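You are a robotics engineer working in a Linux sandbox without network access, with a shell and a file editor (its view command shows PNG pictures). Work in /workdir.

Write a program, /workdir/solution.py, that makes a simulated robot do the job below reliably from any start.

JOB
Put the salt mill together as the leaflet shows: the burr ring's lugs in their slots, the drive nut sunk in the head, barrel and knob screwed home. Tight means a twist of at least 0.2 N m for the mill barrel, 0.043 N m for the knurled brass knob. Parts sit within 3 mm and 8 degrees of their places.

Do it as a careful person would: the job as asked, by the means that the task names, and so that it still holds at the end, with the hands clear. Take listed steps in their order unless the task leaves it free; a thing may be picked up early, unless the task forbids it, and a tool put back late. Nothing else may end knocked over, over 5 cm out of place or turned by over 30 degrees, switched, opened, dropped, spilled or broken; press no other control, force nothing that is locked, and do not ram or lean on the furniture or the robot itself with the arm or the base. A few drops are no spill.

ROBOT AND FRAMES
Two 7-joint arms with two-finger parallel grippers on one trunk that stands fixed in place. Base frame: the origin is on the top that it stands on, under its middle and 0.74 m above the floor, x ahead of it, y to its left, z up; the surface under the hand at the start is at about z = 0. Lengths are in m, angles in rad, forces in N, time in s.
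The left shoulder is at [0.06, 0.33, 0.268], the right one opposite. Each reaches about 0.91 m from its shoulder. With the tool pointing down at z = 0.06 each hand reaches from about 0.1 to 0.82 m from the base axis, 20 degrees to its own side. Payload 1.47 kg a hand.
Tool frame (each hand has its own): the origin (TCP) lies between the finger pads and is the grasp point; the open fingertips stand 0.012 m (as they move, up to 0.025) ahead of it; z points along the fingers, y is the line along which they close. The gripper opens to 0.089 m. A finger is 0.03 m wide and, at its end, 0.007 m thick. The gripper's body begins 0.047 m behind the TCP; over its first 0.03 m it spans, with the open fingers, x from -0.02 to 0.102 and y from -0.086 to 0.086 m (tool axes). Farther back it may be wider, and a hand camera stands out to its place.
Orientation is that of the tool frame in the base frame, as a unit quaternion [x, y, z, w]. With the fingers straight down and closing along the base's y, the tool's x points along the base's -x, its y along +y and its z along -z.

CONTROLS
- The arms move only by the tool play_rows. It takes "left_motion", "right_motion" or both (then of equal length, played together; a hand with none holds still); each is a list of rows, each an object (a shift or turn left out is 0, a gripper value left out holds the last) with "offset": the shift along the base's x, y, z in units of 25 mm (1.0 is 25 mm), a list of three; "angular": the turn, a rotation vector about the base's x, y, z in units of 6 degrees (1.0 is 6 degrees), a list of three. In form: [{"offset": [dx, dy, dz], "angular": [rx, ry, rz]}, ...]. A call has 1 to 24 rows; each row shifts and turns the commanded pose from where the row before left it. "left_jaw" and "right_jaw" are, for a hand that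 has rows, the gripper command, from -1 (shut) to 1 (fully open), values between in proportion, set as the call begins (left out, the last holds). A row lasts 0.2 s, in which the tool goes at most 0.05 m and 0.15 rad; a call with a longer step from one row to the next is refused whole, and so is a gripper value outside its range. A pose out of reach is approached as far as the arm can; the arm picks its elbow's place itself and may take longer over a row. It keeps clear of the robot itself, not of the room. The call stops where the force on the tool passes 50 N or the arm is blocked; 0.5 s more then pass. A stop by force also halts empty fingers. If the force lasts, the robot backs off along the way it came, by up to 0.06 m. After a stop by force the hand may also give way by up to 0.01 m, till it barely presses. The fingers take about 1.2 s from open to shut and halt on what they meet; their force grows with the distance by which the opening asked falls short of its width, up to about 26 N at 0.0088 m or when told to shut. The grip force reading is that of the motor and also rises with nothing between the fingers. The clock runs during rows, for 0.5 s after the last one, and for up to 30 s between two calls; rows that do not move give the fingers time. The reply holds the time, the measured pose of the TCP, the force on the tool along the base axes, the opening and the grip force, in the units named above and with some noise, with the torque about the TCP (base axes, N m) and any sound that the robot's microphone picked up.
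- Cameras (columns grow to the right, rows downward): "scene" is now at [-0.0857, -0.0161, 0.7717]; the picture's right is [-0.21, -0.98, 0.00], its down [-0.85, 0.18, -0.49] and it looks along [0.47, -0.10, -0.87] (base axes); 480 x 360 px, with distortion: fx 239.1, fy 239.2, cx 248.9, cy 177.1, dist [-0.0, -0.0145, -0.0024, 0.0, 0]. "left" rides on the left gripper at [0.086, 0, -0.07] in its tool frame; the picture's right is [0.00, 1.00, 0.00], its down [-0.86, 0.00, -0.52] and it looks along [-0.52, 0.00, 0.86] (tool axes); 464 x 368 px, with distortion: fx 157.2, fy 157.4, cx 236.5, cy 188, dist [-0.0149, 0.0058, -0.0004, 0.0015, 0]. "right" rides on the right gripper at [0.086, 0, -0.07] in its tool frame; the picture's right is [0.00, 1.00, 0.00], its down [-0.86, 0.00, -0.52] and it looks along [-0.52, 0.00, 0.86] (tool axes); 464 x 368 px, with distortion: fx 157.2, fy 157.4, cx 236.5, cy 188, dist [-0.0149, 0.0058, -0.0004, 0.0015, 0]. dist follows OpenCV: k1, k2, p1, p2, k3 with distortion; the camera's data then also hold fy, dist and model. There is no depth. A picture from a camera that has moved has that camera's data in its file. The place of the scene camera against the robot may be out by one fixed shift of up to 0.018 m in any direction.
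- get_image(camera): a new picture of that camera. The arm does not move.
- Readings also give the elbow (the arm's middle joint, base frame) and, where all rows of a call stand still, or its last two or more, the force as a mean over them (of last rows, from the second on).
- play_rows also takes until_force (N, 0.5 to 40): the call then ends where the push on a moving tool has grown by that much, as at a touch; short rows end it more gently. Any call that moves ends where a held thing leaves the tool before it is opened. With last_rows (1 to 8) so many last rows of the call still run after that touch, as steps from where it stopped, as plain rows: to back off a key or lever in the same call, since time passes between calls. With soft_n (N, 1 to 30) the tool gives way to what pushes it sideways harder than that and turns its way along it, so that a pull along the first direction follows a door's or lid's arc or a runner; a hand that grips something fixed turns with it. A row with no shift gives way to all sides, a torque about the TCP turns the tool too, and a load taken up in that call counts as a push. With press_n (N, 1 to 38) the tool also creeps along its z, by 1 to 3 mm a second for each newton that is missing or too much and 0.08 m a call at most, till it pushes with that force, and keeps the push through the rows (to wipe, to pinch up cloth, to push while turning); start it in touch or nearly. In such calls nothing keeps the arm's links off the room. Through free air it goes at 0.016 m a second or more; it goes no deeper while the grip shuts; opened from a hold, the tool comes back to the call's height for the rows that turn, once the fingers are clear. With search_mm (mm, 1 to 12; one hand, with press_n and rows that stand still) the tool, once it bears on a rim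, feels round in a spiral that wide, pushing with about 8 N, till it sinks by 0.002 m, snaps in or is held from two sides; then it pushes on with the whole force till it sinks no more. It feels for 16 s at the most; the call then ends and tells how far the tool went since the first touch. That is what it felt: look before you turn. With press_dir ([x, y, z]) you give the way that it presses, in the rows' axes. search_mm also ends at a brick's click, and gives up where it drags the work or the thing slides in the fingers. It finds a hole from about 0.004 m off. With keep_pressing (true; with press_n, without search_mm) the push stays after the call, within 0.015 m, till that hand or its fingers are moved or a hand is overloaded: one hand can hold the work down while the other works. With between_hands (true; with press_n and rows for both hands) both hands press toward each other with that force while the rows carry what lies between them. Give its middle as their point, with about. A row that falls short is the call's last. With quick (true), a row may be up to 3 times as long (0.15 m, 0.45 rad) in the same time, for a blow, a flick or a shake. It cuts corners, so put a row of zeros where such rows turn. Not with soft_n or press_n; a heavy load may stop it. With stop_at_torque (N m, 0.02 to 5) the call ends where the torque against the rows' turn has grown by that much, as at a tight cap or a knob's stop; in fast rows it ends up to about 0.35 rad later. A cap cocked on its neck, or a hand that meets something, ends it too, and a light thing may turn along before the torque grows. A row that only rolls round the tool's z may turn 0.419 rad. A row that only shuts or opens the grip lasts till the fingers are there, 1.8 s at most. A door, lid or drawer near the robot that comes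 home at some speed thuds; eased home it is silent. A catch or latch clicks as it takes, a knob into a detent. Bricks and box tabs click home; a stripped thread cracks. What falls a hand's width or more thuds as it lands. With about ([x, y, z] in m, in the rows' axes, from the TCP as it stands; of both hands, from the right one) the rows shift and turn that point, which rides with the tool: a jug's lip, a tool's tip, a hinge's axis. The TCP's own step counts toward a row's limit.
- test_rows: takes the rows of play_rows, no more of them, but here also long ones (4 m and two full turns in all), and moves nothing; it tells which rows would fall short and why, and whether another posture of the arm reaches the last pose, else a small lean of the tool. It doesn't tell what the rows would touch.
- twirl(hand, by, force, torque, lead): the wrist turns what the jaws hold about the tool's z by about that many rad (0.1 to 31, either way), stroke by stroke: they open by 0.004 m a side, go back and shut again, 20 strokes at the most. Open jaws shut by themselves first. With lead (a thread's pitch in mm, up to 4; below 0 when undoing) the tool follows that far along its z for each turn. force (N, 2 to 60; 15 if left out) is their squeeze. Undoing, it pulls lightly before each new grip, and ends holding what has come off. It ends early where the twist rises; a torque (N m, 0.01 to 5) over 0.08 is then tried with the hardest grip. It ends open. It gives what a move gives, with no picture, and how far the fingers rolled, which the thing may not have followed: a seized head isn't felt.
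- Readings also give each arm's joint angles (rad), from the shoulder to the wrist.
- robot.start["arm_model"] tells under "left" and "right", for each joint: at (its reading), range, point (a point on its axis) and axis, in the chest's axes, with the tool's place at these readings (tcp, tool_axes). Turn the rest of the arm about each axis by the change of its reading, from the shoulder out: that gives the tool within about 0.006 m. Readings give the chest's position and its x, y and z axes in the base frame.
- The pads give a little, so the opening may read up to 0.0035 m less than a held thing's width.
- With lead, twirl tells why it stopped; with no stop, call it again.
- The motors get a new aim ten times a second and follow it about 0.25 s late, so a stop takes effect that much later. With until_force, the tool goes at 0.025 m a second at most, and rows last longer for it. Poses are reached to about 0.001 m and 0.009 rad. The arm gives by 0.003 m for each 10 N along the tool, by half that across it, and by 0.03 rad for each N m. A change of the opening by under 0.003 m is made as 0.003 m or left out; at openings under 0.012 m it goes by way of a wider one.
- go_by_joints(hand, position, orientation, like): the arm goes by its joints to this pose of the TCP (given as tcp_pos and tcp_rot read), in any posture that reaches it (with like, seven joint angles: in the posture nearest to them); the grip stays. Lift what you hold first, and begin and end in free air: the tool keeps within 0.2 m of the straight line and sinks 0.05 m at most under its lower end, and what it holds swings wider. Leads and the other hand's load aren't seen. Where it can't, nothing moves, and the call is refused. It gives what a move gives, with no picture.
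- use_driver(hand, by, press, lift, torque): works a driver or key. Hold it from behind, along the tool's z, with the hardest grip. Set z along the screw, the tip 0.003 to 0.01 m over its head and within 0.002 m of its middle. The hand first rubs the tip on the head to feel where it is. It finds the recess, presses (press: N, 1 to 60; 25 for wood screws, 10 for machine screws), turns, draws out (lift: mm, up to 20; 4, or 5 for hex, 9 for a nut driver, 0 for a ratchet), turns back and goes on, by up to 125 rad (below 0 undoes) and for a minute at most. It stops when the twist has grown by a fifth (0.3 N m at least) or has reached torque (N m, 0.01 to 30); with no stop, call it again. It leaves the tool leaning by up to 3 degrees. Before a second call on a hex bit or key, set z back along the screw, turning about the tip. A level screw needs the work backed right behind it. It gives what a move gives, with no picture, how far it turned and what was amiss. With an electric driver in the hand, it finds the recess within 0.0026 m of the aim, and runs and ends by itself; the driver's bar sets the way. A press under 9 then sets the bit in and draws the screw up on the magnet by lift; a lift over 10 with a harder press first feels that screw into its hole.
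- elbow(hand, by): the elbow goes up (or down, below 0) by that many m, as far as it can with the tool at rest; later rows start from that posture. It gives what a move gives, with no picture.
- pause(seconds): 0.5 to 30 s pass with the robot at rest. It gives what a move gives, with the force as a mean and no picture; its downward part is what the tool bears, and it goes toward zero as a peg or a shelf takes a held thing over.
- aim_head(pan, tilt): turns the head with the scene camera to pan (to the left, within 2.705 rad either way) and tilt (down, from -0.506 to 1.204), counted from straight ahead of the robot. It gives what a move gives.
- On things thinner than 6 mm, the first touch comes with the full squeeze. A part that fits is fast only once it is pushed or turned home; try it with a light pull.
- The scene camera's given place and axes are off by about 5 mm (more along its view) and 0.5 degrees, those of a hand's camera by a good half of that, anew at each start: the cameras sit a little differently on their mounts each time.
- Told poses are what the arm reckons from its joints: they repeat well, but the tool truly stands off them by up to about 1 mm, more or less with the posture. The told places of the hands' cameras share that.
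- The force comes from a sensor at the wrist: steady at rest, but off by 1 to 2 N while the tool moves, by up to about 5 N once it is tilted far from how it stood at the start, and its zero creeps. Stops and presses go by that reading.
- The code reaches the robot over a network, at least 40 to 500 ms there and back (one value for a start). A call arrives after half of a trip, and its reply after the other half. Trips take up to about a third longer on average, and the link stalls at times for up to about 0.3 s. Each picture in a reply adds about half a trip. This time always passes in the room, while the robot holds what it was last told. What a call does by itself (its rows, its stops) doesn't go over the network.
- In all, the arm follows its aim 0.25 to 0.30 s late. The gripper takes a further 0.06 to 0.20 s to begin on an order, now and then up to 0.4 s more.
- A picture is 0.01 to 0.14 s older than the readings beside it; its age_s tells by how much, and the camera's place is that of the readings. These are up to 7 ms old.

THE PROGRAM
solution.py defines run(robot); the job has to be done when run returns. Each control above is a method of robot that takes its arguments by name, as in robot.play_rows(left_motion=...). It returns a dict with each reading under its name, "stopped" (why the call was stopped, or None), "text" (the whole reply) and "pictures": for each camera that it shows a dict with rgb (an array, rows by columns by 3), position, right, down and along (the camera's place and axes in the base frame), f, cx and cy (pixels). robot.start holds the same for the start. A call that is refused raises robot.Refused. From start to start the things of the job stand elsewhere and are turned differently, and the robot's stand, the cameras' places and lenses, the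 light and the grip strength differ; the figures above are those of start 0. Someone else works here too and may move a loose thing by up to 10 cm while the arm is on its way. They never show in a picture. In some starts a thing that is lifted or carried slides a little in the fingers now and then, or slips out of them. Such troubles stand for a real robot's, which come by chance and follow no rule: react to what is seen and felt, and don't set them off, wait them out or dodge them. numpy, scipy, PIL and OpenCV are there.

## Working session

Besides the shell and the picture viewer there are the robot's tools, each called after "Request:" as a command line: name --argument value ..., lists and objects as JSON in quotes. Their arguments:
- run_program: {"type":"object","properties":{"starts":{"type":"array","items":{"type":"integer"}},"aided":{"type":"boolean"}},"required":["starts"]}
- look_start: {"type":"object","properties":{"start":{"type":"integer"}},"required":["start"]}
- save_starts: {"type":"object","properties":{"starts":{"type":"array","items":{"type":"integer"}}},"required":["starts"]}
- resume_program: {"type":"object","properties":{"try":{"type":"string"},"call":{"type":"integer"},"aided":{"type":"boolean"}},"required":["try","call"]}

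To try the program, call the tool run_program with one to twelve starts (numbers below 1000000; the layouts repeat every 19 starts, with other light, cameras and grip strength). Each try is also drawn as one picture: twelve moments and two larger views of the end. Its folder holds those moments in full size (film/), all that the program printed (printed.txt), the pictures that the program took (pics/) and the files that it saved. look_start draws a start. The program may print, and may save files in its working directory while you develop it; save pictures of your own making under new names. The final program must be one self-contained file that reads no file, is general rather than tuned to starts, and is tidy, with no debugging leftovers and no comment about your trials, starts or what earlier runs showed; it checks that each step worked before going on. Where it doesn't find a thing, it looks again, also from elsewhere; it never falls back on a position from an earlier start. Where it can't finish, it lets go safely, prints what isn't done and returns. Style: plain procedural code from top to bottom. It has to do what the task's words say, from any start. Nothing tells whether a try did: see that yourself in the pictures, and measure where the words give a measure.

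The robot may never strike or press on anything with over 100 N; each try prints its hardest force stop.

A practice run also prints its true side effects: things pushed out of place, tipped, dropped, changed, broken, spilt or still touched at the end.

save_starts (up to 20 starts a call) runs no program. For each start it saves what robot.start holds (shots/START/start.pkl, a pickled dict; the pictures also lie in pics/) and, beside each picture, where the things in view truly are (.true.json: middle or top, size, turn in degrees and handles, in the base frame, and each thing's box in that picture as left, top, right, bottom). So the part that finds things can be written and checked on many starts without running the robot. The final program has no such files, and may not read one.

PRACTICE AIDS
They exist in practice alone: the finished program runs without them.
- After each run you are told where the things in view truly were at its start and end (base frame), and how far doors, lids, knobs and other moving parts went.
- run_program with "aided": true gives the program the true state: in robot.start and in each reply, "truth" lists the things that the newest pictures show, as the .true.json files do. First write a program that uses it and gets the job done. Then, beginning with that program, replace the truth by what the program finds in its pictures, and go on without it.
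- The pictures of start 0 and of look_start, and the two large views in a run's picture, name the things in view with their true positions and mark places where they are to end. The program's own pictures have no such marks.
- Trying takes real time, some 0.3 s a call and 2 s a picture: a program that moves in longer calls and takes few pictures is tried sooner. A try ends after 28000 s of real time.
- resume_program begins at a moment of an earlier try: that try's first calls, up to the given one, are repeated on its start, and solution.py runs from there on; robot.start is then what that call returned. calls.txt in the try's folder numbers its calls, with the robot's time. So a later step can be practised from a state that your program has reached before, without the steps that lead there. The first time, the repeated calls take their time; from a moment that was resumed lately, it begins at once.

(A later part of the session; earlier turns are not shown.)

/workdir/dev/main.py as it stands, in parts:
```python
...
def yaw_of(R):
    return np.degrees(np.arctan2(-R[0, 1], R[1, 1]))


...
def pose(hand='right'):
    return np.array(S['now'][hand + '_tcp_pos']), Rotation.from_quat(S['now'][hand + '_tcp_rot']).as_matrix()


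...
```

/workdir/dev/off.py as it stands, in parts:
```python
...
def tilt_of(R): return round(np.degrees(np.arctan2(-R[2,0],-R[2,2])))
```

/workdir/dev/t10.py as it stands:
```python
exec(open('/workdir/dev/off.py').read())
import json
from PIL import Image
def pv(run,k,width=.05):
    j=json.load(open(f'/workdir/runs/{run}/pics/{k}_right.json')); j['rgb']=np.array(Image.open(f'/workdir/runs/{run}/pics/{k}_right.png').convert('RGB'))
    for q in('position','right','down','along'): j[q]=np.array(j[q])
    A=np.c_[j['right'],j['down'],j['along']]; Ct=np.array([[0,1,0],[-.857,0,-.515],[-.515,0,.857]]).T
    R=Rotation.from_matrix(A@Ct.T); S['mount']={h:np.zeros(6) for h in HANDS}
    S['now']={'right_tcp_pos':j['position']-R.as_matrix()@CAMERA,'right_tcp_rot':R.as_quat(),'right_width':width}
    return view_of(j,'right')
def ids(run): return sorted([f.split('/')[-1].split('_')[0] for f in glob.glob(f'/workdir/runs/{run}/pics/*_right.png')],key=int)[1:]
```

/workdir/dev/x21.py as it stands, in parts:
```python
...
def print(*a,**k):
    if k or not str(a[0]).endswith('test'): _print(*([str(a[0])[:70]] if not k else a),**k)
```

Request:
run_program --starts '[81,82,83,84,85,86,87,88,89,90,91,92]'

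```text
start 81: the program ran to its end; ended at 914 s after 674 calls; force stops 0; side effects: none; picture: runs/023_start81/film.png
truly, at the start (base frame, m): mill foot middle [0.341, -0.196, 0.015], turned -176.0 degrees; mill spindle middle [0.44, -0.178, 0.027], turned -87.0 degrees; mill spring middle [0.294, -0.121, 0.012], turned -102.0 degrees; burr ring middle [0.267, -0.261, 0.014], turned -29.0 degrees; brass band middle [0.412, 0.1, 0.004], turned -107.0 degrees; guide bush middle [0.232, -0.157, 0.009], turned -146.0 degrees; mill head middle [0.306, 0.081, 0.019], turned -163.0 degrees; hexagon drive nut middle [0.299, -0.068, 0.007], turned 42.0 degrees; mill barrel middle [0.541, -0.342, 0.049], turned -33.0 degrees; knurled brass knob middle [0.428, 0.002, 0.01], turned -167.0 degrees; light switch rocker middle [0.736, -0.4, 0.453], turned to 7.0 degrees (shut -7.0, open 7.0); spindle rest middle [0.442, -0.219, 0.014], turned -87.0 degrees; salt mill leaflet middle [0.615, -0.066, 0.133], turned -85.0 degrees; hinge pin middle [0.345, 0.282, 0.02], turned -79.0 degrees; pin rest middle [0.345, 0.3, 0.01], turned -90.0 degrees; pin cap middle [0.345, 0.334, 0.02], turned 67.0 degrees
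truly, at the end (base frame, m): mill foot middle [0.201, -0.038, 0.015], turned -170.0 degrees; mill spindle middle [0.201, -0.038, 0.086], turned -111.0 degrees; mill spring middle [0.201, -0.038, 0.04], turned 81.0 degrees; burr ring middle [0.201, -0.038, 0.028], turned 12.0 degrees; brass band middle [0.202, -0.038, 0.107], turned -92.0 degrees; guide bush middle [0.201, -0.038, 0.116], turned -135.0 degrees; mill head middle [0.201, -0.038, 0.13], turned -40.0 degrees; hexagon drive nut middle [0.201, -0.038, 0.149], turned -104.0 degrees; mill barrel middle [0.201, -0.038, 0.067], turned 4.0 degrees; knurled brass knob middle [0.201, -0.038, 0.167], turned -34.0 degrees; press lever middle [0.36, 0.585, 0.031], turned -90.0 degrees; juice funnel middle [0.417, 0.685, 0.016], turned -180.0 degrees
truly, parts that move: light switch rocker turns from -7 (shut) to 7 (open) degrees: 7 at the start, 7 to 7 on the way, 7 at the end
The salt mill is assembled.

start 82: the program ran to its end; ended at 1249 s after 875 calls; force stops 0; side effects: none; picture: runs/023_start82/film.png
truly, at the start (base frame, m): mill foot middle [0.232, 0.019, 0.015], turned -101.0 degrees; mill spindle middle [0.482, -0.205, 0.027], turned -95.0 degrees; burr ring middle [0.386, 0.098, 0.014], turned 176.0 degrees; brass band middle [0.459, 0.152, 0.004], turned 134.0 degrees; guide bush middle [0.32, 0.088, 0.009], turned -5.0 degrees; mill head middle [0.344, 0.014, 0.019], turned -163.0 degrees; hexagon drive nut middle [0.264, -0.172, 0.007], turned 111.0 degrees; mill barrel middle [0.327, -0.114, 0.049], turned 180.0 degrees; knurled brass knob middle [0.518, -0.377, 0.01], turned 175.0 degrees; spindle rest middle [0.478, -0.246, 0.014], turned -95.0 degrees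; salt mill leaflet middle [0.627, -0.1, 0.133], turned -90.0 degrees; hinge pin middle [0.345, 0.282, 0.02], turned -79.0 degrees; pin rest middle [0.345, 0.3, 0.01], turned -90.0 degrees; reamer cone middle [0.45, 0.335, 0.018], turned -90.0 degrees; pin cap middle [0.345, 0.334, 0.02], turned 67.0 degrees; ball knob middle [0.25, 0.31, 0.015], turned -90.0 degrees
truly, at the end (base frame, m): mill foot middle [0.179, -0.048, 0.015], turned -120.0 degrees; mill spindle middle [0.18, -0.049, 0.086], turned 71.0 degrees; burr ring middle [0.18, -0.048, 0.028], turned -117.0 degrees; brass band middle [0.179, -0.049, 0.107], turned 150.0 degrees; guide bush middle [0.179, -0.049, 0.116], turned -34.0 degrees; mill head middle [0.18, -0.049, 0.13], turned -68.0 degrees; hexagon drive nut middle [0.18, -0.049, 0.149], turned 168.0 degrees; mill barrel middle [0.179, -0.048, 0.067], turned -172.0 degrees; knurled brass knob middle [0.18, -0.049, 0.167], turned 48.0 degrees; press lever middle [0.36, 0.585, 0.031], turned -90.0 degrees; juice funnel middle [0.417, 0.685, 0.016], turned -180.0 degrees
truly, parts that move: light switch rocker turns from -7 (shut) to 7 (open) degrees: 7 at the start, 7 to 7 on the way, 7 at the end
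barrel: the barrel is no longer where it was
The salt mill is assembled.

start 83: the program ran to its end; ended at 991 s after 784 calls; force stops 0; side effects: none; picture: runs/023_start83/film.png
truly, at the start (base frame, m): mill foot middle [0.296, -0.307, 0.015], turned -174.0 degrees; mill spindle middle [0.455, -0.38, 0.027], turned -80.0 degrees; mill spring middle [0.171, -0.517, 0.012], turned 44.0 degrees; burr ring middle [0.278, -0.212, 0.014], turned 178.0 degrees; brass band middle [0.141, -0.179, 0.004], turned -47.0 degrees; guide bush middle [0.2, -0.274, 0.009], turned 78.0 degrees; mill head middle [0.327, -0.056, 0.019], turned -14.0 degrees; hexagon drive nut middle [0.417, -0.228, 0.007], turned 52.0 degrees; mill barrel middle [0.176, -0.436, 0.049], turned 13.0 degrees; knurled brass knob middle [0.288, -0.401, 0.01], turned -65.0 degrees; reamer cone middle [0.45, 0.135, 0.018], turned -90.0 degrees; hinge pin middle [0.345, 0.082, 0.02], turned -79.0 degrees; pin rest middle [0.345, 0.1, 0.01], turned -90.0 degrees; salt mill leaflet middle [0.634, -0.268, 0.133], turned -90.0 degrees; pin cap middle [0.345, 0.134, 0.02], turned 67.0 degrees; green press stand middle [0.416, 0.26, 0.08], turned -90.0 degrees
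truly, at the end (base frame, m): mill foot middle [0.44, -0.131, 0.015], turned -135.0 degrees; mill spindle middle [0.439, -0.131, 0.086], turned -91.0 degrees; brass band middle [0.44, -0.131, 0.107], turned -73.0 degrees; mill head middle [0.439, -0.131, 0.13], turned 41.0 degrees; hexagon drive nut middle [0.439, -0.131, 0.149], turned -84.0 degrees; mill barrel middle [0.44, -0.131, 0.067], turned 22.0 degrees; knurled brass knob middle [0.439, -0.131, 0.167], turned 94.0 degrees
The salt mill is assembled.

start 84: the program ran to its end; ended at 873 s after 731 calls; force stops 0; side effects: none; picture: runs/023_start84/film.png
truly, at the start (base frame, m): mill foot middle [0.135, -0.049, 0.015], turned 82.0 degrees; mill spindle middle [0.352, -0.178, 0.027], turned -75.0 degrees; burr ring middle [0.232, -0.039, 0.014], turned -12.0 degrees; brass band middle [0.233, -0.149, 0.004], turned -78.0 degrees; guide bush middle [0.143, -0.164, 0.009], turned 176.0 degrees; mill head middle [0.33, 0.056, 0.019], turned 118.0 degrees; hexagon drive nut middle [0.214, 0.174, 0.007], turned 116.0 degrees; mill barrel middle [0.247, -0.248, 0.049], turned 33.0 degrees; knurled brass knob middle [0.263, -0.339, 0.01], turned 162.0 degrees; salt mill leaflet middle [0.567, -0.141, 0.133], turned -85.0 degrees; light switch rocker middle [0.686, -0.4, 0.453], turned to 7.0 degrees (shut -7.0, open 7.0); spindle rest middle [0.363, -0.218, 0.014], turned -75.0 degrees; hinge pin middle [0.295, 0.282, 0.02], turned -79.0 degrees; reamer cone middle [0.4, 0.335, 0.018], turned -90.0 degrees; pin rest middle [0.295, 0.3, 0.01], turned -90.0 degrees
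truly, at the end (base frame, m): mill foot middle [0.392, -0.036, 0.015], turned 3.0 degrees; mill spindle middle [0.392, -0.036, 0.086], turned 123.0 degrees; brass band middle [0.392, -0.036, 0.107], turned -76.0 degrees; mill head middle [0.392, -0.037, 0.13], turned -136.0 degrees; hexagon drive nut middle [0.392, -0.037, 0.149], turned -141.0 degrees; mill barrel middle [0.392, -0.036, 0.067], turned -2.0 degrees; knurled brass knob middle [0.392, -0.037, 0.167], turned -25.0 degrees; juice funnel middle [0.367, 0.685, 0.016], turned -180.0 degrees; green press stand middle [0.366, 0.46, 0.08], turned -90.0 degrees
truly, parts that move: light switch rocker turns from -7 (shut) to 7 (open) degrees: 7 at the start, 7 to 7 on the way, 7 at the end
The salt mill is assembled.

start 85: the program ran to its end; ended at 1087 s after 791 calls; force stops 0; side effects: none; picture: runs/023_start85/film.png
truly, at the start (base frame, m): mill foot middle [0.442, 0.061, 0.015], turned 60.0 degrees; mill spindle middle [0.435, -0.169, 0.027], turned -99.0 degrees; mill spring middle [0.135, -0.128, 0.012], turned 157.0 degrees; burr ring middle [0.333, -0.043, 0.014], turned 4.0 degrees; brass band middle [0.368, 0.175, 0.004], turned -129.0 degrees; guide bush middle [0.272, 0.068, 0.009], turned -42.0 degrees; mill head middle [0.294, -0.133, 0.019], turned 54.0 degrees; hexagon drive nut middle [0.338, 0.019, 0.007], turned 25.0 degrees; mill barrel middle [0.348, -0.245, 0.049], turned 178.0 degrees; knurled brass knob middle [0.249, -0.213, 0.01], turned -4.0 degrees; spindle rest middle [0.428, -0.21, 0.014], turned -99.0 degrees; salt mill leaflet middle [0.598, -0.092, 0.133], turned -89.0 degrees; hinge pin middle [0.345, 0.282, 0.02], turned -79.0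 degrees; pin rest middle [0.345, 0.3, 0.01], turned -90.0 degrees; pin cap middle [0.345, 0.334, 0.02], turned 67.0 degrees; ball knob middle [0.25, 0.31, 0.015], turned -90.0 degrees
truly, at the end (base frame, m): mill foot middle [0.191, -0.038, 0.015], turned -49.0 degrees; mill spindle middle [0.191, -0.038, 0.086], turned -128.0 degrees; mill spring middle [0.191, -0.039, 0.04], turned 151.0 degrees; burr ring middle [0.191, -0.038, 0.028], turned -48.0 degrees; brass band middle [0.191, -0.038, 0.107], turned -131.0 degrees; guide bush middle [0.191, -0.038, 0.116], turned -64.0 degrees; mill head middle [0.191, -0.038, 0.13], turned 93.0 degrees; hexagon drive nut middle [0.191, -0.038, 0.149], turned 149.0 degrees; mill barrel middle [0.191, -0.038, 0.067], turned -154.0 degrees; knurled brass knob middle [0.191, -0.038, 0.167], turned 87.0 degrees; press lever middle [0.36, 0.585, 0.031], turned -90.0 degrees; juice funnel middle [0.417, 0.685, 0.016], turned -180.0 degrees
truly, parts that move: light switch rocker turns from -7 (shut) to 7 (open) degrees: 7 at the start, 7 to 7 on the way, 7 at the end
The salt mill is assembled.

start 86: the program ran to its end; ended at 960 s after 750 calls; force stops 0; side effects: none; picture: runs/023_start86/film.png
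truly, at the start (base frame, m): mill foot middle [0.361, -0.184, 0.015], turned -6.0 degrees; mill spindle middle [0.451, -0.15, 0.027], turned -90.0 degrees; mill spring middle [0.401, -0.376, 0.012], turned 113.0 degrees; burr ring middle [0.368, -0.062, 0.014], turned -95.0 degrees; brass band middle [0.262, -0.313, 0.004], turned 14.0 degrees; guide bush middle [0.367, 0.165, 0.009], turned 151.0 degrees; mill head middle [0.24, 0.02, 0.019], turned -159.0 degrees; hexagon drive nut middle [0.332, 0.021, 0.007], turned -26.0 degrees; mill barrel middle [0.376, -0.286, 0.049], turned -90.0 degrees; knurled brass knob middle [0.233, -0.157, 0.01], turned 176.0 degrees; salt mill leaflet middle [0.615, -0.052, 0.133], turned -85.0 degrees; spindle rest middle [0.451, -0.191, 0.014], turned -90.0 degrees; hinge pin middle [0.345, 0.282, 0.02], turned -79.0 degrees; light switch rocker middle [0.736, -0.4, 0.453], turned to 7.0 degrees (shut -7.0, open 7.0); pin rest middle [0.345, 0.3, 0.01], turned -90.0 degrees; reamer cone middle [0.45, 0.335, 0.018], turned -90.0 degrees
truly, at the end (base frame, m): mill foot middle [0.425, 0.067, 0.015], turned -76.0 degrees; mill spindle middle [0.425, 0.068, 0.086], turned -38.0 degrees; burr ring middle [0.425, 0.068, 0.028], turned -73.0 degrees; brass band middle [0.425, 0.067, 0.107], turned 44.0 degrees; guide bush middle [0.425, 0.068, 0.116], turned 125.0 degrees; mill head middle [0.425, 0.068, 0.13], turned -57.0 degrees; hexagon drive nut middle [0.425, 0.068, 0.149], turned 59.0 degrees; mill barrel middle [0.425, 0.067, 0.067], turned -115.0 degrees; knurled brass knob middle [0.425, 0.068, 0.167], turned -77.0 degrees; press lever middle [0.36, 0.585, 0.031], turned -90.0 degrees; juice funnel middle [0.417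, 0.685, 0.016], turned 180.0 degrees
truly, parts that move: light switch rocker turns from -7 (shut) to 7 (open) degrees: 7 at the start, 7 to 7 on the way, 7 at the end
The salt mill is assembled.

start 87: the program ran to its end; ended at 2126 s after 4553 calls; force stops 0; side effects: sm barrel is still touched; picture: runs/023_start87/film.png
truly, at the start (base frame, m): mill foot middle [0.373, 0.015, 0.015], turned -95.0 degrees; mill spindle middle [0.459, -0.163, 0.027], turned -86.0 degrees; mill spring middle [0.482, -0.043, 0.012], turned 102.0 degrees; burr ring middle [0.293, -0.177, 0.014], turned -32.0 degrees; brass band middle [0.441, 0.113, 0.004], turned -98.0 degrees; guide bush middle [0.379, -0.146, 0.009], turned -116.0 degrees; mill head middle [0.413, -0.382, 0.019], turned -125.0 degrees; hexagon drive nut middle [0.296, 0.078, 0.007], turned -44.0 degrees; mill barrel middle [0.256, -0.058, 0.049], turned -179.0 degrees; knurled brass knob middle [0.334, -0.092, 0.01], turned -54.0 degrees; spindle rest middle [0.462, -0.204, 0.014], turned -86.0 degrees; hinge pin middle [0.345, 0.282, 0.02], turned -79.0 degrees; reamer cone middle [0.45, 0.335, 0.018], turned -90.0 degrees; pin rest middle [0.345, 0.3, 0.01], turned -90.0 degrees; salt mill leaflet middle [0.627, -0.101, 0.133], turned -88.0 degrees; pin cap middle [0.345, 0.334, 0.02], turned 67.0 degrees
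truly, at the end (base frame, m): mill foot middle [0.373, 0.015, 0.015], turned -96.0 degrees; mill spindle middle [0.373, 0.015, 0.086], turned 29.0 degrees; mill spring middle [0.373, 0.015, 0.04], turned 45.0 degrees; burr ring middle [0.373, 0.015, 0.028], turned 81.0 degrees; brass band middle [0.441, 0.113, 0.004], turned -98.0 degrees; guide bush middle [0.379, -0.146, 0.009], turned -116.0 degrees; mill head middle [0.413, -0.382, 0.019], turned -125.0 degrees; hexagon drive nut middle [0.296, 0.078, 0.007], turned -44.0 degrees; mill barrel middle [0.255, -0.058, 0.086], turned -180.0 degrees; knurled brass knob middle [0.334, -0.092, 0.01], turned -54.0 degrees; spindle rest middle [0.462, -0.204, 0.014], turned -86.0 degrees; hinge pin middle [0.345, 0.282, 0.02], turned -79.0 degrees; salt mill leaflet middle [0.627, -0.101, 0.133], turned -88.0 degrees; press lever middle [0.36, 0.585, 0.031], turned -90.0 degrees; ball knob middle [0.25, 0.31, 0.015], turned -90.0 degrees; pin rest middle [0.345, 0.3, 0.01], turned -90.0 degrees
truly, parts that move: light switch rocker turns from -7 (shut) to 7 (open) degrees: 7 at the start, 7 to 7 on the way, 7 at the end
barrel: the grip on the barrel failed
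barrel: there is no free spot for the barrel
there is no free spot for the barrel
there is no free spot for the barrel
Not done: barrel, screwing of the barrel, band, bush, head, nut, knob, screwing of the knob

start 88: the program ran to its end; ended at 1636 s after 1061 calls; force stops 0; side effects: none; picture: runs/023_start88/film.png
truly, at the start (base frame, m): mill foot middle [0.284, 0.076, 0.015], turned 97.0 degrees; mill spindle middle [0.416, -0.293, 0.027], turned -89.0 degrees; mill spring middle [0.362, -0.195, 0.012], turned -144.0 degrees; burr ring middle [0.206, 0.036, 0.014], turned 30.0 degrees; brass band middle [0.309, -0.057, 0.004], turned -117.0 degrees; guide bush middle [0.254, -0.203, 0.009], turned 88.0 degrees; mill head middle [0.276, -0.363, 0.019], turned -64.0 degrees; hexagon drive nut middle [0.317, -0.222, 0.007], turned -86.0 degrees; mill barrel middle [0.148, -0.188, 0.049], turned 74.0 degrees; knurled brass knob middle [0.276, -0.292, 0.01], turned -132.0 degrees; hinge pin middle [0.295, 0.182, 0.02], turned -79.0 degrees; spindle rest middle [0.416, -0.334, 0.014], turned -89.0 degrees; salt mill leaflet middle [0.579, -0.246, 0.133], turned -91.0 degrees; reamer cone middle [0.4, 0.235, 0.018], turned -90.0 degrees; pin rest middle [0.295, 0.2, 0.01], turned -90.0 degrees; pin cap middle [0.295, 0.234, 0.02], turned 67.0 degrees
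truly, at the end (base frame, m): mill foot middle [0.39, 0.03, 0.015], turned -13.0 degrees; mill spindle middle [0.389, 0.03, 0.086], turned -1.0 degrees; mill spring middle [0.389, 0.03, 0.04], turned 146.0 degrees; burr ring middle [0.39, 0.03, 0.028], turned -12.0 degrees; brass band middle [0.39, 0.029, 0.107], turned -71.0 degrees; guide bush middle [0.389, 0.029, 0.116], turned 110.0 degrees; mill head middle [0.389, 0.029, 0.13], turned -111.0 degrees; hexagon drive nut middle [0.389, 0.029, 0.149], turned -175.0 degrees; mill barrel middle [0.39, 0.03, 0.067], turned -40.0 degrees; knurled brass knob middle [0.389, 0.029, 0.167], turned 25.0 degrees; juice funnel middle [0.367, 0.585, 0.016], turned -180.0 degrees; press lever middle [0.31, 0.485, 0.031], turned -90.0 degrees
truly, parts that move: light switch rocker turns from -7 (shut) to 7 (open) degrees: 7 at the start, 7 to 7 on the way, 7 at the end
ring: the part has slipped out
The salt mill is assembled.

start 89: the program ran to its end; ended at 913 s after 744 calls; force stops 0; side effects: none; picture: runs/023_start89/film.png
truly, at the start (base frame, m): mill foot middle [0.296, -0.269, 0.015], turned -110.0 degrees; mill spindle middle [0.444, -0.101, 0.027], turned -88.0 degrees; mill spring middle [0.486, -0.264, 0.012], turned 4.0 degrees; burr ring middle [0.326, 0.063, 0.014], turned -4.0 degrees; brass band middle [0.393, 0.177, 0.004], turned -155.0 degrees; guide bush middle [0.223, -0.209, 0.009], turned -86.0 degrees; mill head middle [0.36, -0.087, 0.019], turned -66.0 degrees; hexagon drive nut middle [0.217, -0.042, 0.007], turned 20.0 degrees; mill barrel middle [0.392, -0.301, 0.049], turned -161.0 degrees; knurled brass knob middle [0.395, 0.07, 0.01], turned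 -72.0 degrees; salt mill leaflet middle [0.612, -0.155, 0.133], turned -92.0 degrees; spindle rest middle [0.445, -0.142, 0.014], turned -88.0 degrees; light switch rocker middle [0.736, -0.4, 0.453], turned to 7.0 degrees (shut -7.0, open 7.0); hinge pin middle [0.345, 0.282, 0.02], turned -79.0 degrees; reamer cone middle [0.45, 0.335, 0.018], turned -90.0 degrees; pin rest middle [0.345, 0.3, 0.01], turned -90.0 degrees
truly, at the end (base frame, m): mill foot middle [0.253, -0.12, 0.015], turned 166.0 degrees; mill spindle middle [0.253, -0.12, 0.086], turned -58.0 degrees; mill spring middle [0.253, -0.12, 0.04], turned -173.0 degrees; brass band middle [0.254, -0.119, 0.107], turned -164.0 degrees; mill head middle [0.254, -0.12, 0.13], turned 72.0 degrees; mill barrel middle [0.253, -0.12, 0.067], turned -156.0 degrees; knurled brass knob middle [0.254, -0.12, 0.167], turned 56.0 degrees; press lever middle [0.36, 0.585, 0.031], turned -90.0 degrees; juice funnel middle [0.417, 0.685, 0.016], turned 180.0 degrees
truly, parts that move: light switch rocker turns from -7 (shut) to 7 (open) degrees: 7 at the start, 7 to 7 on the way, 7 at the end
The salt mill is assembled.

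start 90: the program ran to its end; ended at 946 s after 671 calls; force stops 0; side effects: none; picture: runs/023_start90/film.png
truly, at the start (base frame, m): mill foot middle [0.213, -0.254, 0.015], turned 173.0 degrees; mill spindle middle [0.333, -0.287, 0.027], turned -96.0 degrees; mill spring middle [0.441, -0.314, 0.012], turned -29.0 degrees; burr ring middle [0.401, -0.167, 0.014], turned 49.0 degrees; brass band middle [0.368, -0.051, 0.004], turned -37.0 degrees; guide bush middle [0.478, 0.129, 0.009], turned -173.0 degrees; mill head middle [0.143, 0.004, 0.019], turned 161.0 degrees; hexagon drive nut middle [0.377, 0.041, 0.007], turned 35.0 degrees; mill barrel middle [0.229, -0.054, 0.049], turned -175.0 degrees; knurled brass knob middle [0.328, -0.173, 0.01], turned 0.0 degrees; salt mill leaflet middle [0.617, -0.182, 0.133], turned -86.0 degrees; spindle rest middle [0.329, -0.327, 0.014], turned -96.0 degrees; hinge pin middle [0.345, 0.232, 0.02], turned -79.0 degrees; pin rest middle [0.345, 0.25, 0.01], turned -90.0 degrees; reamer cone middle [0.45, 0.285, 0.018], turned -90.0 degrees; pin cap middle [0.345, 0.284, 0.02], turned 67.0 degrees
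truly, at the end (base frame, m): mill foot middle [0.393, 0.118, 0.015], turned 134.0 degrees; mill spindle middle [0.393, 0.117, 0.086], turned 174.0 degrees; mill spring middle [0.393, 0.117, 0.04], turned 83.0 degrees; burr ring middle [0.393, 0.117, 0.028], turned -45.0 degrees; brass band middle [0.393, 0.117, 0.107], turned -34.0 degrees; guide bush middle [0.393, 0.118, 0.116], turned 100.0 degrees; mill head middle [0.394, 0.118, 0.13], turned -116.0 degrees; hexagon drive nut middle [0.394, 0.118, 0.149], turned 0.0 degrees; mill barrel middle [0.393, 0.118, 0.067], turned 160.0 degrees; knurled brass knob middle [0.394, 0.118, 0.167], turned 104.0 degrees; press lever middle [0.36, 0.535, 0.031], turned -90.0 degrees; juice funnel middle [0.417, 0.635, 0.016], turned -180.0 degrees
The salt mill is assembled.

start 91: the program ran to its end; ended at 949 s after 728 calls; force stops 0; side effects: none; picture: runs/023_start91/film.png
truly, at the start (base frame, m): mill foot middle [0.271, -0.12, 0.015], turned -84.0 degrees; mill spindle middle [0.427, -0.122, 0.027], turned -78.0 degrees; mill spring middle [0.427, -0.354, 0.012], turned -82.0 degrees; burr ring middle [0.364, -0.322, 0.014], turned 158.0 degrees; brass band middle [0.307, -0.214, 0.004], turned -101.0 degrees; guide bush middle [0.41, 0.015, 0.009], turned 149.0 degrees; mill head middle [0.286, 0.076, 0.019], turned 180.0 degrees; hexagon drive nut middle [0.431, 0.146, 0.007], turned 116.0 degrees; mill barrel middle [0.183, -0.154, 0.049], turned -65.0 degrees; knurled brass knob middle [0.339, -0.051, 0.01], turned 118.0 degrees; salt mill leaflet middle [0.596, -0.077, 0.133], turned -88.0 degrees; spindle rest middle [0.435, -0.162, 0.014], turned -78.0 degrees; hinge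 pin middle [0.345, 0.282, 0.02], turned -79.0 degrees; pin rest middle [0.345, 0.3, 0.01], turned -90.0 degrees; reamer cone middle [0.45, 0.335, 0.018], turned -90.0 degrees
truly, at the end (base frame, m): mill foot middle [0.228, -0.03, 0.015], turned -43.0 degrees; mill spindle middle [0.228, -0.03, 0.086], turned -110.0 degrees; mill spring middle [0.228, -0.03, 0.04], turned 127.0 degrees; burr ring middle [0.228, -0.03, 0.028], turned 140.0 degrees; brass band middle [0.228, -0.03, 0.107], turned -71.0 degrees; guide bush middle [0.228, -0.03, 0.116], turned 166.0 degrees; mill head middle [0.228, -0.03, 0.13], turned -129.0 degrees; hexagon drive nut middle [0.228, -0.03, 0.149], turned -14.0 degrees; mill barrel middle [0.228, -0.03, 0.067], turned 27.0 degrees; knurled brass knob middle [0.228, -0.03, 0.167], turned -131.0 degrees; press lever middle [0.36, 0.585, 0.031], turned -90.0 degrees; juice funnel middle [0.417, 0.685, 0.016], turned -180.0 degrees
The salt mill is assembled.

start 92: the program ran to its end; ended at 1088 s after 803 calls; force stops 0; side effects: none; picture: runs/023_start92/film.png
truly, at the start (base frame, m): mill foot middle [0.163, -0.543, 0.015], turned -33.0 degrees; mill spindle middle [0.436, -0.364, 0.027], turned -85.0 degrees; mill spring middle [0.395, -0.227, 0.012], turned -13.0 degrees; burr ring middle [0.181, -0.279, 0.014], turned -49.0 degrees; brass band middle [0.366, -0.095, 0.004], turned -86.0 degrees; guide bush middle [0.196, -0.202, 0.009], turned -123.0 degrees; mill head middle [0.268, -0.477, 0.019], turned 106.0 degrees; hexagon drive nut middle [0.342, -0.299, 0.007], turned -14.0 degrees; mill barrel middle [0.332, -0.587, 0.049], turned -43.0 degrees; knurled brass knob middle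 [0.293, -0.277, 0.01], turned 167.0 degrees; hinge pin middle [0.345, 0.082, 0.02], turned -79.0 degrees; reamer cone middle [0.45, 0.135, 0.018], turned -90.0 degrees; pin rest middle [0.345, 0.1, 0.01], turned -90.0 degrees; pin cap middle [0.345, 0.134, 0.02], turned 67.0 degrees; ball knob middle [0.25, 0.11, 0.015], turned -90.0 degrees; green press stand middle [0.416, 0.26, 0.08], turned -90.0 degrees
truly, at the end (base frame, m): mill foot middle [0.268, -0.039, 0.015], turned 47.0 degrees; mill spindle middle [0.268, -0.039, 0.086], turned 37.0 degrees; mill spring middle [0.268, -0.039, 0.04], turned -47.0 degrees; brass band middle [0.268, -0.039, 0.107], turned -36.0 degrees; mill head middle [0.268, -0.039, 0.13], turned -102.0 degrees; hexagon drive nut middle [0.268, -0.039, 0.149], turned 133.0 degrees; mill barrel middle [0.268, -0.039, 0.067], turned 11.0 degrees; knurled brass knob middle [0.269, -0.039, 0.167], turned -77.0 degrees
truly, parts that move: light switch rocker turns from -7 (shut) to 7 (open) degrees: 7 at the start, 7 to 7 on the way, 7 at the end
The salt mill is assembled.
```

View /workdir/runs/023_start87/film.png

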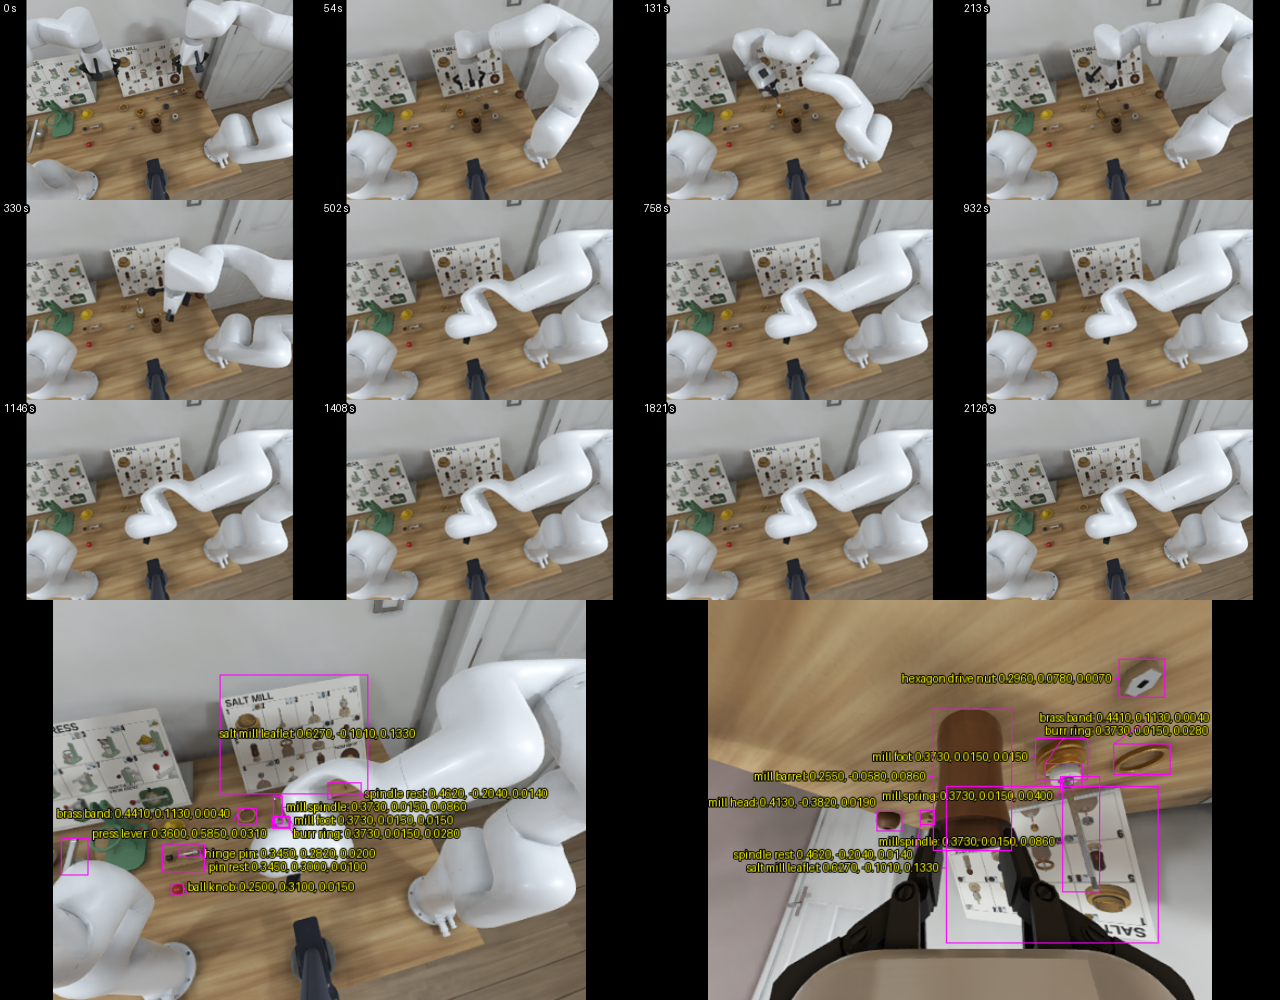

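```bash
cd /workdir; cat > /tmp/a.py <<'EOF'
exec(open('/workdir/dev/t10.py').read())
run='023_start87'; I=ids(run)
L=[l.split() for l in open(f'/workdir/runs/{run}/calls.txt')]
gi=[i for i,l in enumerate(L) if l[-1]=='get_image']
for k,g in list(zip(I,gi))[22:]:
    v=pv(run,k); print(k,L[g][:2],(pose()[0]*1000).round(),round(yaw_of(pose()[1])),tilt_of(pose()[1]),'eye',(v['position']*1000).round())
import itertools
print(' '.join('%s:%s x%d'%((g:=list(g))[0][0],k,len(g)) for k,g in itertools.groupby(L[gi[-10]:],key=lambda l:l[-1])))
EOF
python /tmp/a.py | cut -c1-3000
```

```text
  File "/tmp/a.py", line 8
    print(' '.join('%s:%s x%d'%((g:=list(g))[0][0],k,len(g)) for k,g in itertools.groupby(L[gi[-10]:],key=lambda l:l[-1])))
                                 ^
SyntaxError: assignment expression cannot rebind comprehension iteration variable 'g'
```

```bash
cd /workdir; sed -i 's/((g:=list(g))\[0\]\[0\],k,len(g))/((h:=list(g))[0][0],k,len(h))/' /tmp/a.py; python /tmp/a.py | cut -c1-3000; cat dev/mock.py
```

```text
175 ['150', '208.1'] [379.  22. 102.] -135 38 eye [457. 101. 104.]
186 ['160', '216.5'] [398. -66. 130.] -72 0 eye [372.  16. 200.]
193 ['167', '221.9'] [ 252. -253.   88.] -116 0 eye [ 290. -175.  158.]
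205 ['178', '232.3'] [ 299. -180.   84.] 153 38 eye [ 398. -231.   86.]
219 ['191', '246.3'] [372.  25. 226.] -90 38 eye [372. 136. 228.]
232 ['202', '274.8'] [372.  25.  98.] -98 38 eye [388. 134. 101.]
243 ['212', '282.8'] [397. -66. 130.] -72 0 eye [371.  16. 200.]
253 ['222', '291.8'] [ 204. -126.  257.] -126 0 eye [254. -56. 327.]
265 ['233', '302.4'] [248. -53. 150.] -30 35 eye [152.   2. 158.]
281 ['248', '318.7'] [399. -66. 130.] -72 0 eye [372.  16. 200.]
291 ['258', '327.6'] [ 204. -127.  257.] -126 0 eye [254. -57. 327.]
305 ['271', '338.4'] [ 186. -106.  157.] 159 0 eye [ 267. -136.  228.]
315 ['281', '346.1'] [248. -59. 257.] -171 0 eye [333. -45. 327.]
326 ['291', '354.1'] [174. -32. 157.] -141 0 eye [241.  22. 227.]
336 ['301', '364.7'] [260. -56. 257.] 9 0 eye [175. -70. 327.]
348 ['312', '376.7'] [248. -54. 151.] -30 35 eye [152.   2. 158.]
212:get_image x1 213:test_rows x3 216:play_rows x1 217:go_by_joints x1 218:test_rows x1 219:play_rows x1 220:test_rows x1 221:pause x1 222:get_image x1 223:play_rows x1 224:test_rows x3 227:play_rows x1 228:go_by_joints x1 229:test_rows x1 230:play_rows x1 231:test_rows x1 232:pause x1 233:get_image x1 234:play_rows x3 237:test_rows x1 238:play_rows x1 239:test_rows x3 242:play_rows x1 243:go_by_joints x1 244:test_rows x1 245:play_rows x1 246:test_rows x1 247:pause x1 248:get_image x1 249:test_rows x3 252:play_rows x1 253:go_by_joints x1 254:test_rows x1 255:play_rows x1 256:test_rows x1 257:pause x1 258:get_image x1 259:test_rows x1 260:play_rows x2 262:test_rows x3 265:play_rows x1 266:go_by_joints x1 267:test_rows x1 268:play_rows x1 269:test_rows x1 270:pause x1 271:get_image x1 272:test_rows x3 275:play_rows x1 276:go_by_joints x1 277:test_rows x1 278:play_rows x1 279:test_rows x1 280:pause x1 281:get_image x1 282:test_rows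 x3 285:play_rows x1 286:go_by_joints x1 287:test_rows x1 288:play_rows x1 289:test_rows x1 290:pause x1 291:get_image x1 292:test_rows x3 295:play_rows x1 296:go_by_joints x1 297:test_rows x1 298:play_rows x1 299:test_rows x1 300:pause x1 301:get_image x1 302:play_rows x1 303:test_rows x3 306:play_rows x1 307:go_by_joints x1 308:test_rows x1 309:play_rows x1 310:test_rows x1 311:pause x1 312:get_image x1 313:play_rows x3 316:test_rows x1412 1728:pause x1 1729:test_rows x1412 3141:pause x1 3142:test_rows x1412
"""kinematic mock: python dev/mock.py seed0 seed1 [trouble level] [-v]"""
exec(open('/workdir/dev/off.py').read())
import traceback,collections
st=pickle.load(open('/workdir/shots/0/start.pkl','rb'))
VERB='-v' in sys.argv
HS={int(f.split('start')[1][:-4])%19:f for f in glob.glob('/workdir/dev/H/H_*.pkl')}
class Refused(Exception): pass
W={}
def say(*a):
    W['ev'].append(' '.join(map(str,a)))
    if VERB: print('   ',*a)
def mid(n): b,A=W['P'][n]; return b+A[:,2]*HEIGHT[n]/2
def free_at(n,c):
    i,j=((c[:2]-GRID[0,0,:2])/.006).astype(int)
    if not(.08<c[0]<.6 and -.65<c[1]<.3): return False
    k=int(max(RADIUS[n],HEIGHT[n]/2)/.006)+2
    if W['H0'][max(i-k,0):i+k,max(j-k,0):j+k].max()>0: return False
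    if any(norm((W['rest'][0]+k*W['rest'][1][:,2]-c)[:2])<.024+max(RADIUS[n],HEIGHT[n]/2) for k in np.linspace(-.05,.16,12)): return False
    return all(norm((mid(m)-c)[:2])>RADIUS[m]+max(RADIUS[n],HEIGHT[n]/2)+.005 for m in W['P'] if m!=n and m!='spindle')
def scatter(n,reach,fall):
    g=W['g']
    for _ in range(200):
        c=at_height(mid(n),0)+about_z(g.uniform(0,360))@[g.uniform(0.02,reach),0,0]
        if free_at(n,c): break
    else: return
    if fall:
        lean=g.choice(LEANS[n]) if n!='spindle' else 93; A=leaning(g.uniform(0,360),lean)
        W['P'][n]=at_height(c-A[:,2]*HEIGHT[n]/2,lowest_point(n,A)),A; say('FELL',n,lean,c[:2]*1000)
    else: b,A=W['P'][n]; W['P'][n]=b+at_height(c-mid(n),0),A; say('MOVED',n,c[:2]*1000)
def on_mill(n): return n!='foot' and norm((W['P'][n][0]-W['P']['foot'][0])[:2])<.004
def floor(n):
    b,A=W['P'][n]
    if not on_mill(n): return lowest_point(n,A)
    t=W['turn'][n]
    return SEAT[n]+{'barrel':max(0,.0042*(1-t/750)),'nut':.0107 if t<70 else .005 if t<130 else 0,'knob':max(0,.0057*(1-t/2700))}.get(n,0)
class Robot:
    Refused=Refused
    def reply(s,stopped=None,text=''):
        r={'stopped':stopped,'text':text,'chest position':st['chest position'],'time':W['t']}
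        for h in HANDS:
            p,R=W['pose'][h]
            r.update({h+'_tcp_pos':list(p),h+'_tcp_rot':list(Rotation.from_matrix(R).as_quat()),h+'_joint angles':list(W['q'][h]),h+'_width':W['w'][h],h+'_wrist_force':[0,0,W['F'] if h=='right' else 0],h+'_moment':[0,0,W['M']]})
        W['n']+=1; W['t']+=.8
        return r
    def pause(s,seconds): W['t']+=seconds-.5; return s.reply()
    def place(s,h,p,R):
        n=W['held'][h]; turn=wrapped(yaw_of(W['pose'][h][1])-yaw_of(R)); W['pose'][h]=p,R; W['cmd'][h]=p,R; W['F']=0
        if n:
            n,b,A=n; W['P'][n]=p+R@b,R@A
            if h=='left' and on_mill(n): return
            d=floor(n)-W['P'][n][0][2]
            if on_mill(n) and d>-.004:
                W['turn'][n]=t=max(0,W['turn'][n]+(abs(turn) if n=='nut' else turn))
                if n=='knob' and not W['held']['left']: W['turn'][n]=t=min(t,2700)
                W['M']=min(.35,max(0,t-750)*.03) if n=='barrel' else max(0,t-2720)*.005 if n=='knob' else 0
                d=floor(n)-W['P'][n][0][2]
            if d>0: W['F']=d/.00055; W['pose'][h]=p+d*UP,R; W['P'][n]=p+d*UP+R@b,R@A
            if d<-.02 and W['slip'] is not None and not on_mill(n):
                W['slip']-=1
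                if W['slip']<0: W['slip']=None; W['held'][h]=None; W['w'][h]=0; scatter(n,.03-d,True); return 'the held thing left the tool'
    def walk(s,h,rows):
        p,R=W['cmd'][h]
        for r in rows:
            p=p+np.array(r.get('offset',[0,0,0]))*.025; R=turned(np.radians(np.array(r.get('angular',[0,0,0]))*6))@R; yield p,R
    def play_rows(s,until_force=None,stop_at_torque=None,**a):
        h='left' if 'left_motion' in a else 'right'; rows=a[h+'_motion']; assert 1<=len(rows)<=24
        for r in rows:
            w=np.radians(np.array(r.get('angular',[0,0,0]))*6); z=W['cmd'][h][1][:,2]
            assert norm(np.array(r.get('offset',[0,0,0])))<=2 and (norm(w)<=.15 or norm(np.cross(w,z))<.01 and norm(w)<.419),r
        if h+'_jaw' in a:
            w=(a[h+'_jaw']+1)*.0445; p,R=W['pose'][h]; W['t']+=1
            if W['held'][h] and w>W['w'][h]:
                n=W['held'][h][0]; W['held'][h]=None; b,A=W['P'][n]; W['M']=W['F']=0; W['pose'][h]=W['cmd'][h]
                if b[2]-floor(n)>.01: say('DROPPED',n,b[2]-floor(n))
                if not on_mill(n):
                    l=np.degrees(np.arccos(np.clip(A[2,2],-1,1))); k=min(LEANS[n],key=lambda x:abs(x-l)) if n!='spindle' else 93
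                    if abs(k-l)>6: say('set',n,'at lean %.0f'%l)
                    A=leaning(heading(A[:,2] if k%180 else A[:,0]),k)
                W['P'][n]=b,A; W['P'][n]=at_height(W['P']['foot'][0] if on_mill(n) else b,floor(n)),A
            if w==0 and not W['held'][h]:
                c=p+R[:,2]*.015
                def dist(n): b,A=W['P'][n]; k=np.clip((c-b)@A[:,2],0,HEIGHT[n]); return norm(b+k*A[:,2]-c)-RADIUS[n]*.3
                n=min(W['P'],key=dist)
                if dist(n)<.015:
                    b,A=W['P'][n]; k=np.clip((c-b)@A[:,2],0,HEIGHT[n]); g=b+k*A[:,2]
                    if n in LONG and abs(A[2,2])<.9: A=about_z(wrapped(yaw_of(R)-heading(A[:,2]),180))@A
                    W['held'][h]=n,(g-p)@R*[1,0,1]-k*A[:,2]@R,R.T@A; w=(GRIP if A[2,2]>.9 else BELLY)[n][0]
                    W['slip']=W['g'].integers(6) if W['g'].random()<W['level'] and not on_mill(n) else None
            W['w'][h]=w
        F0=W['F']; M0=W['M']
        for p,R in list(s.walk(h,rows)):
            q=inverse(h,p,R,W['q'][h]); W['t']+=.2
            if q is None: say('OUT OF REACH',h,p,[f.name for f in traceback.extract_stack()][-8:-2]); return s.reply(None,'out of reach')
            W['q'][h]=q; why=s.place(h,p,R)
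            if why: return s.reply(why)
            if until_force and W['F']-F0>until_force or stop_at_torque and W['M']-M0>stop_at_torque:
                W['cmd'][h]=W['pose'][h]; W['F']=0; return s.reply('as much as was asked')
        return s.reply()
    def test_rows(s,**a):
        h='left' if 'left_motion' in a else 'right'; q=W['q'][h]; last=W['cmd'][h]; W['t']+=.3
        for g in s.walk(h,a[h+'_motion']):
            for p,R in straight(last,g):
                q=inverse(h,p,R,q) if q is not None else None
            last=g
        return {'text':'every row' if q is not None else 'another posture' if inverse(h,*last) is not None else 'no clear posture'}
    def go_by_joints(s,hand,position,orientation,like):
        q=np.array(like); q0=W['q'][hand]; W['t']+=abs(q-q0).max()/.7
        for k in np.linspace(q0,q,5)[1:]:
            W['q'][hand]=k; why=s.place(hand,*forward(hand,k)[:2])
            if why: return s.reply(why)
        s.place(hand,np.array(position),Rotation.from_quat(orientation).as_matrix())
        return s.reply()
def take_view(hand='right'):
    call('pause',seconds=.5); p,R=pose(hand); W['pics']+=1; return {'position':p+R@CAMERA,'hand':hand}
def table_colour(v): return 0
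def calibrate(v,p,r): return p
def height_map(v): return W['H0'].copy()
def in_view(*a): return True
def recognise(views,name,count,where='',ways=None):
    b,A=W['P'][name]
    if where=='at its place' and norm((S['at']['mill' if name in S['done'] else name][0]-b)[:2])>.04: return None
    if on_mill(name) and name not in S['done']: return None
    if min(norm((v['position']-b)[:2]) for v in views)>.2: return None
    return b+W['g'].normal(0,.0004,3)*[1,1,0],(A if abs(A[2,2])<.99 else leaning(0,0 if A[2,2]>0 else 180))
def fit(views,name,base,axes,reach,ways=LEVEL):
    ways=np.array(ways); d=W['P'][name][0]-base; k=np.clip(np.linalg.lstsq(ways.T,d,rcond=None)[0],-reach,reach)
    return base+k@ways,.4 if norm((k@ways-d)*[1,1,.5])<.003 else .1
def find_slots(v,b): return about_z(heading(W['P']['foot'][1][:,0])%180)
def fit_turn(v,n,b): return about_z(heading(W['P'][n][1][:,0])%MARKS[n][0])
def dbg(k,*a):
    if k=='trouble': say('trouble',*a)
    if k=="fatal": say(traceback.format_exc()[-300:])
for fn in ('fetch','make_room','search_table'):
    def wrap(*a,f=globals()[fn],fn=fn):
        r=f(*a); say(fn,a[-1] if fn!='search_table' else a[0],'' if r is None else r); return r
    globals()[fn]=wrap
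_take=take
def take(h,n,*u):
    if W['g'].random()<W['level']/4 and n!='spindle': scatter(n,.1,False)
    r=_take(h,n,*u)
    if r and (h=='left' or len(u)>2): say(h,'takes',n,u[2:])
    return r
_print=print
def trial(seed,level):
    lay=sorted(HS)[seed%len(HS)]; T=TR[lay]; W.clear(); S.clear()
    W.update(g=np.random.default_rng(seed),level=level,ev=[],t=0,n=0,pics=0,F=0,M=0,slip=None,held=dict.fromkeys(HANDS),w=dict.fromkeys(HANDS,.089),turn=collections.Counter(),H0=pickle.load(open(HS[lay],'rb')))
    S['now']=st; W['pose']={h:pose(h) for h in HANDS}; W['cmd']=dict(W['pose']); W['q']={h:joints(h) for h in HANDS}; W['P']={}
    for n in PROFILE:
        t=T[n]; c=np.array(t['centre'])
        A=leaning(t['yaw']+180,90) if n=='spindle' else leaning(t['yaw'],t['tilt'])
        W['P'][n]=at_height(c-A[:,2]*HEIGHT[n]/2,.027 if n=='spindle' else lowest_point(n,A)),A
    W['rest']=W['P']['spindle']
    r=Robot(); r.start=st; out=[]; t0=time.time()
    globals()['print']=lambda *a:(out.append(' '.join(map(str,a))),VERB and _print(*a))
    try: run(r)
    except Exception: out.append(traceback.format_exc()[-900:])
    globals()['print']=_print
    ok='assembled' in out[-1]
    ev=list(dict.fromkeys(W['ev'][::-1]))[::-1]
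    print(seed,'L%d'%lay,'OK' if ok else 'FAIL','t%.0f'%W['t'],'; '.join([e for e in ev if e.startswith(('FELL','MOVED'))][-2:]+[e[-150:] for e in ev[-2:]] if not ok else ev if level==0 else [e for e in ev if e.startswith(('OUT','DROP','trouble')) and 'left the tool' not in e and 'no longer' not in e]).replace('\n',' '),out[-1][-300:] if 'Error' in out[-1] else '',flush=True)
    if not ok:
        H=S['heights']*100; im=cv2.applyColorMap(np.uint8(np.clip(H*9,0,255)),cv2.COLORMAP_JET); im[H==0]=255
        im=cv2.resize(im,None,fx=1.5,fy=1.5,interpolation=cv2.INTER_NEAREST); cur=(list(PROFILE)+['mill'])[len(set(S['done'])&set(PROFILE))]
        for n in S['at']:
            for x,y,r,h in posts(n): cv2.circle(im,(int((y+.76)/.004),int((x+.04)/.004)),int(r/.004),(0,0,255) if n==cur else (0,160,0) if n=='mill' else (0,0,0),-1 if n in(cur,'mill') else 1)
        if cur in S['at']: b,A=S['at'][cur]; cv2.line(im,*[(int((p[1]+.76)/.004),int((p[0]+.04)/.004)) for p in(b,b+A[:,2]*(HEIGHT[cur]+.06))],(255,0,255),1) if cur!='mill' else 0
        im=im[::-1,::-1].copy(); cv2.putText(im,'%d %s'%(seed,cur),(150,185),0,.5,(0,0,0)); cv2.imwrite('/tmp/fail_%03d.png'%seed,im)
if __name__=='__main__':
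    for seed in range(int(sys.argv[1]),int(sys.argv[2])): trial(seed,float(sys.argv[3]))
```

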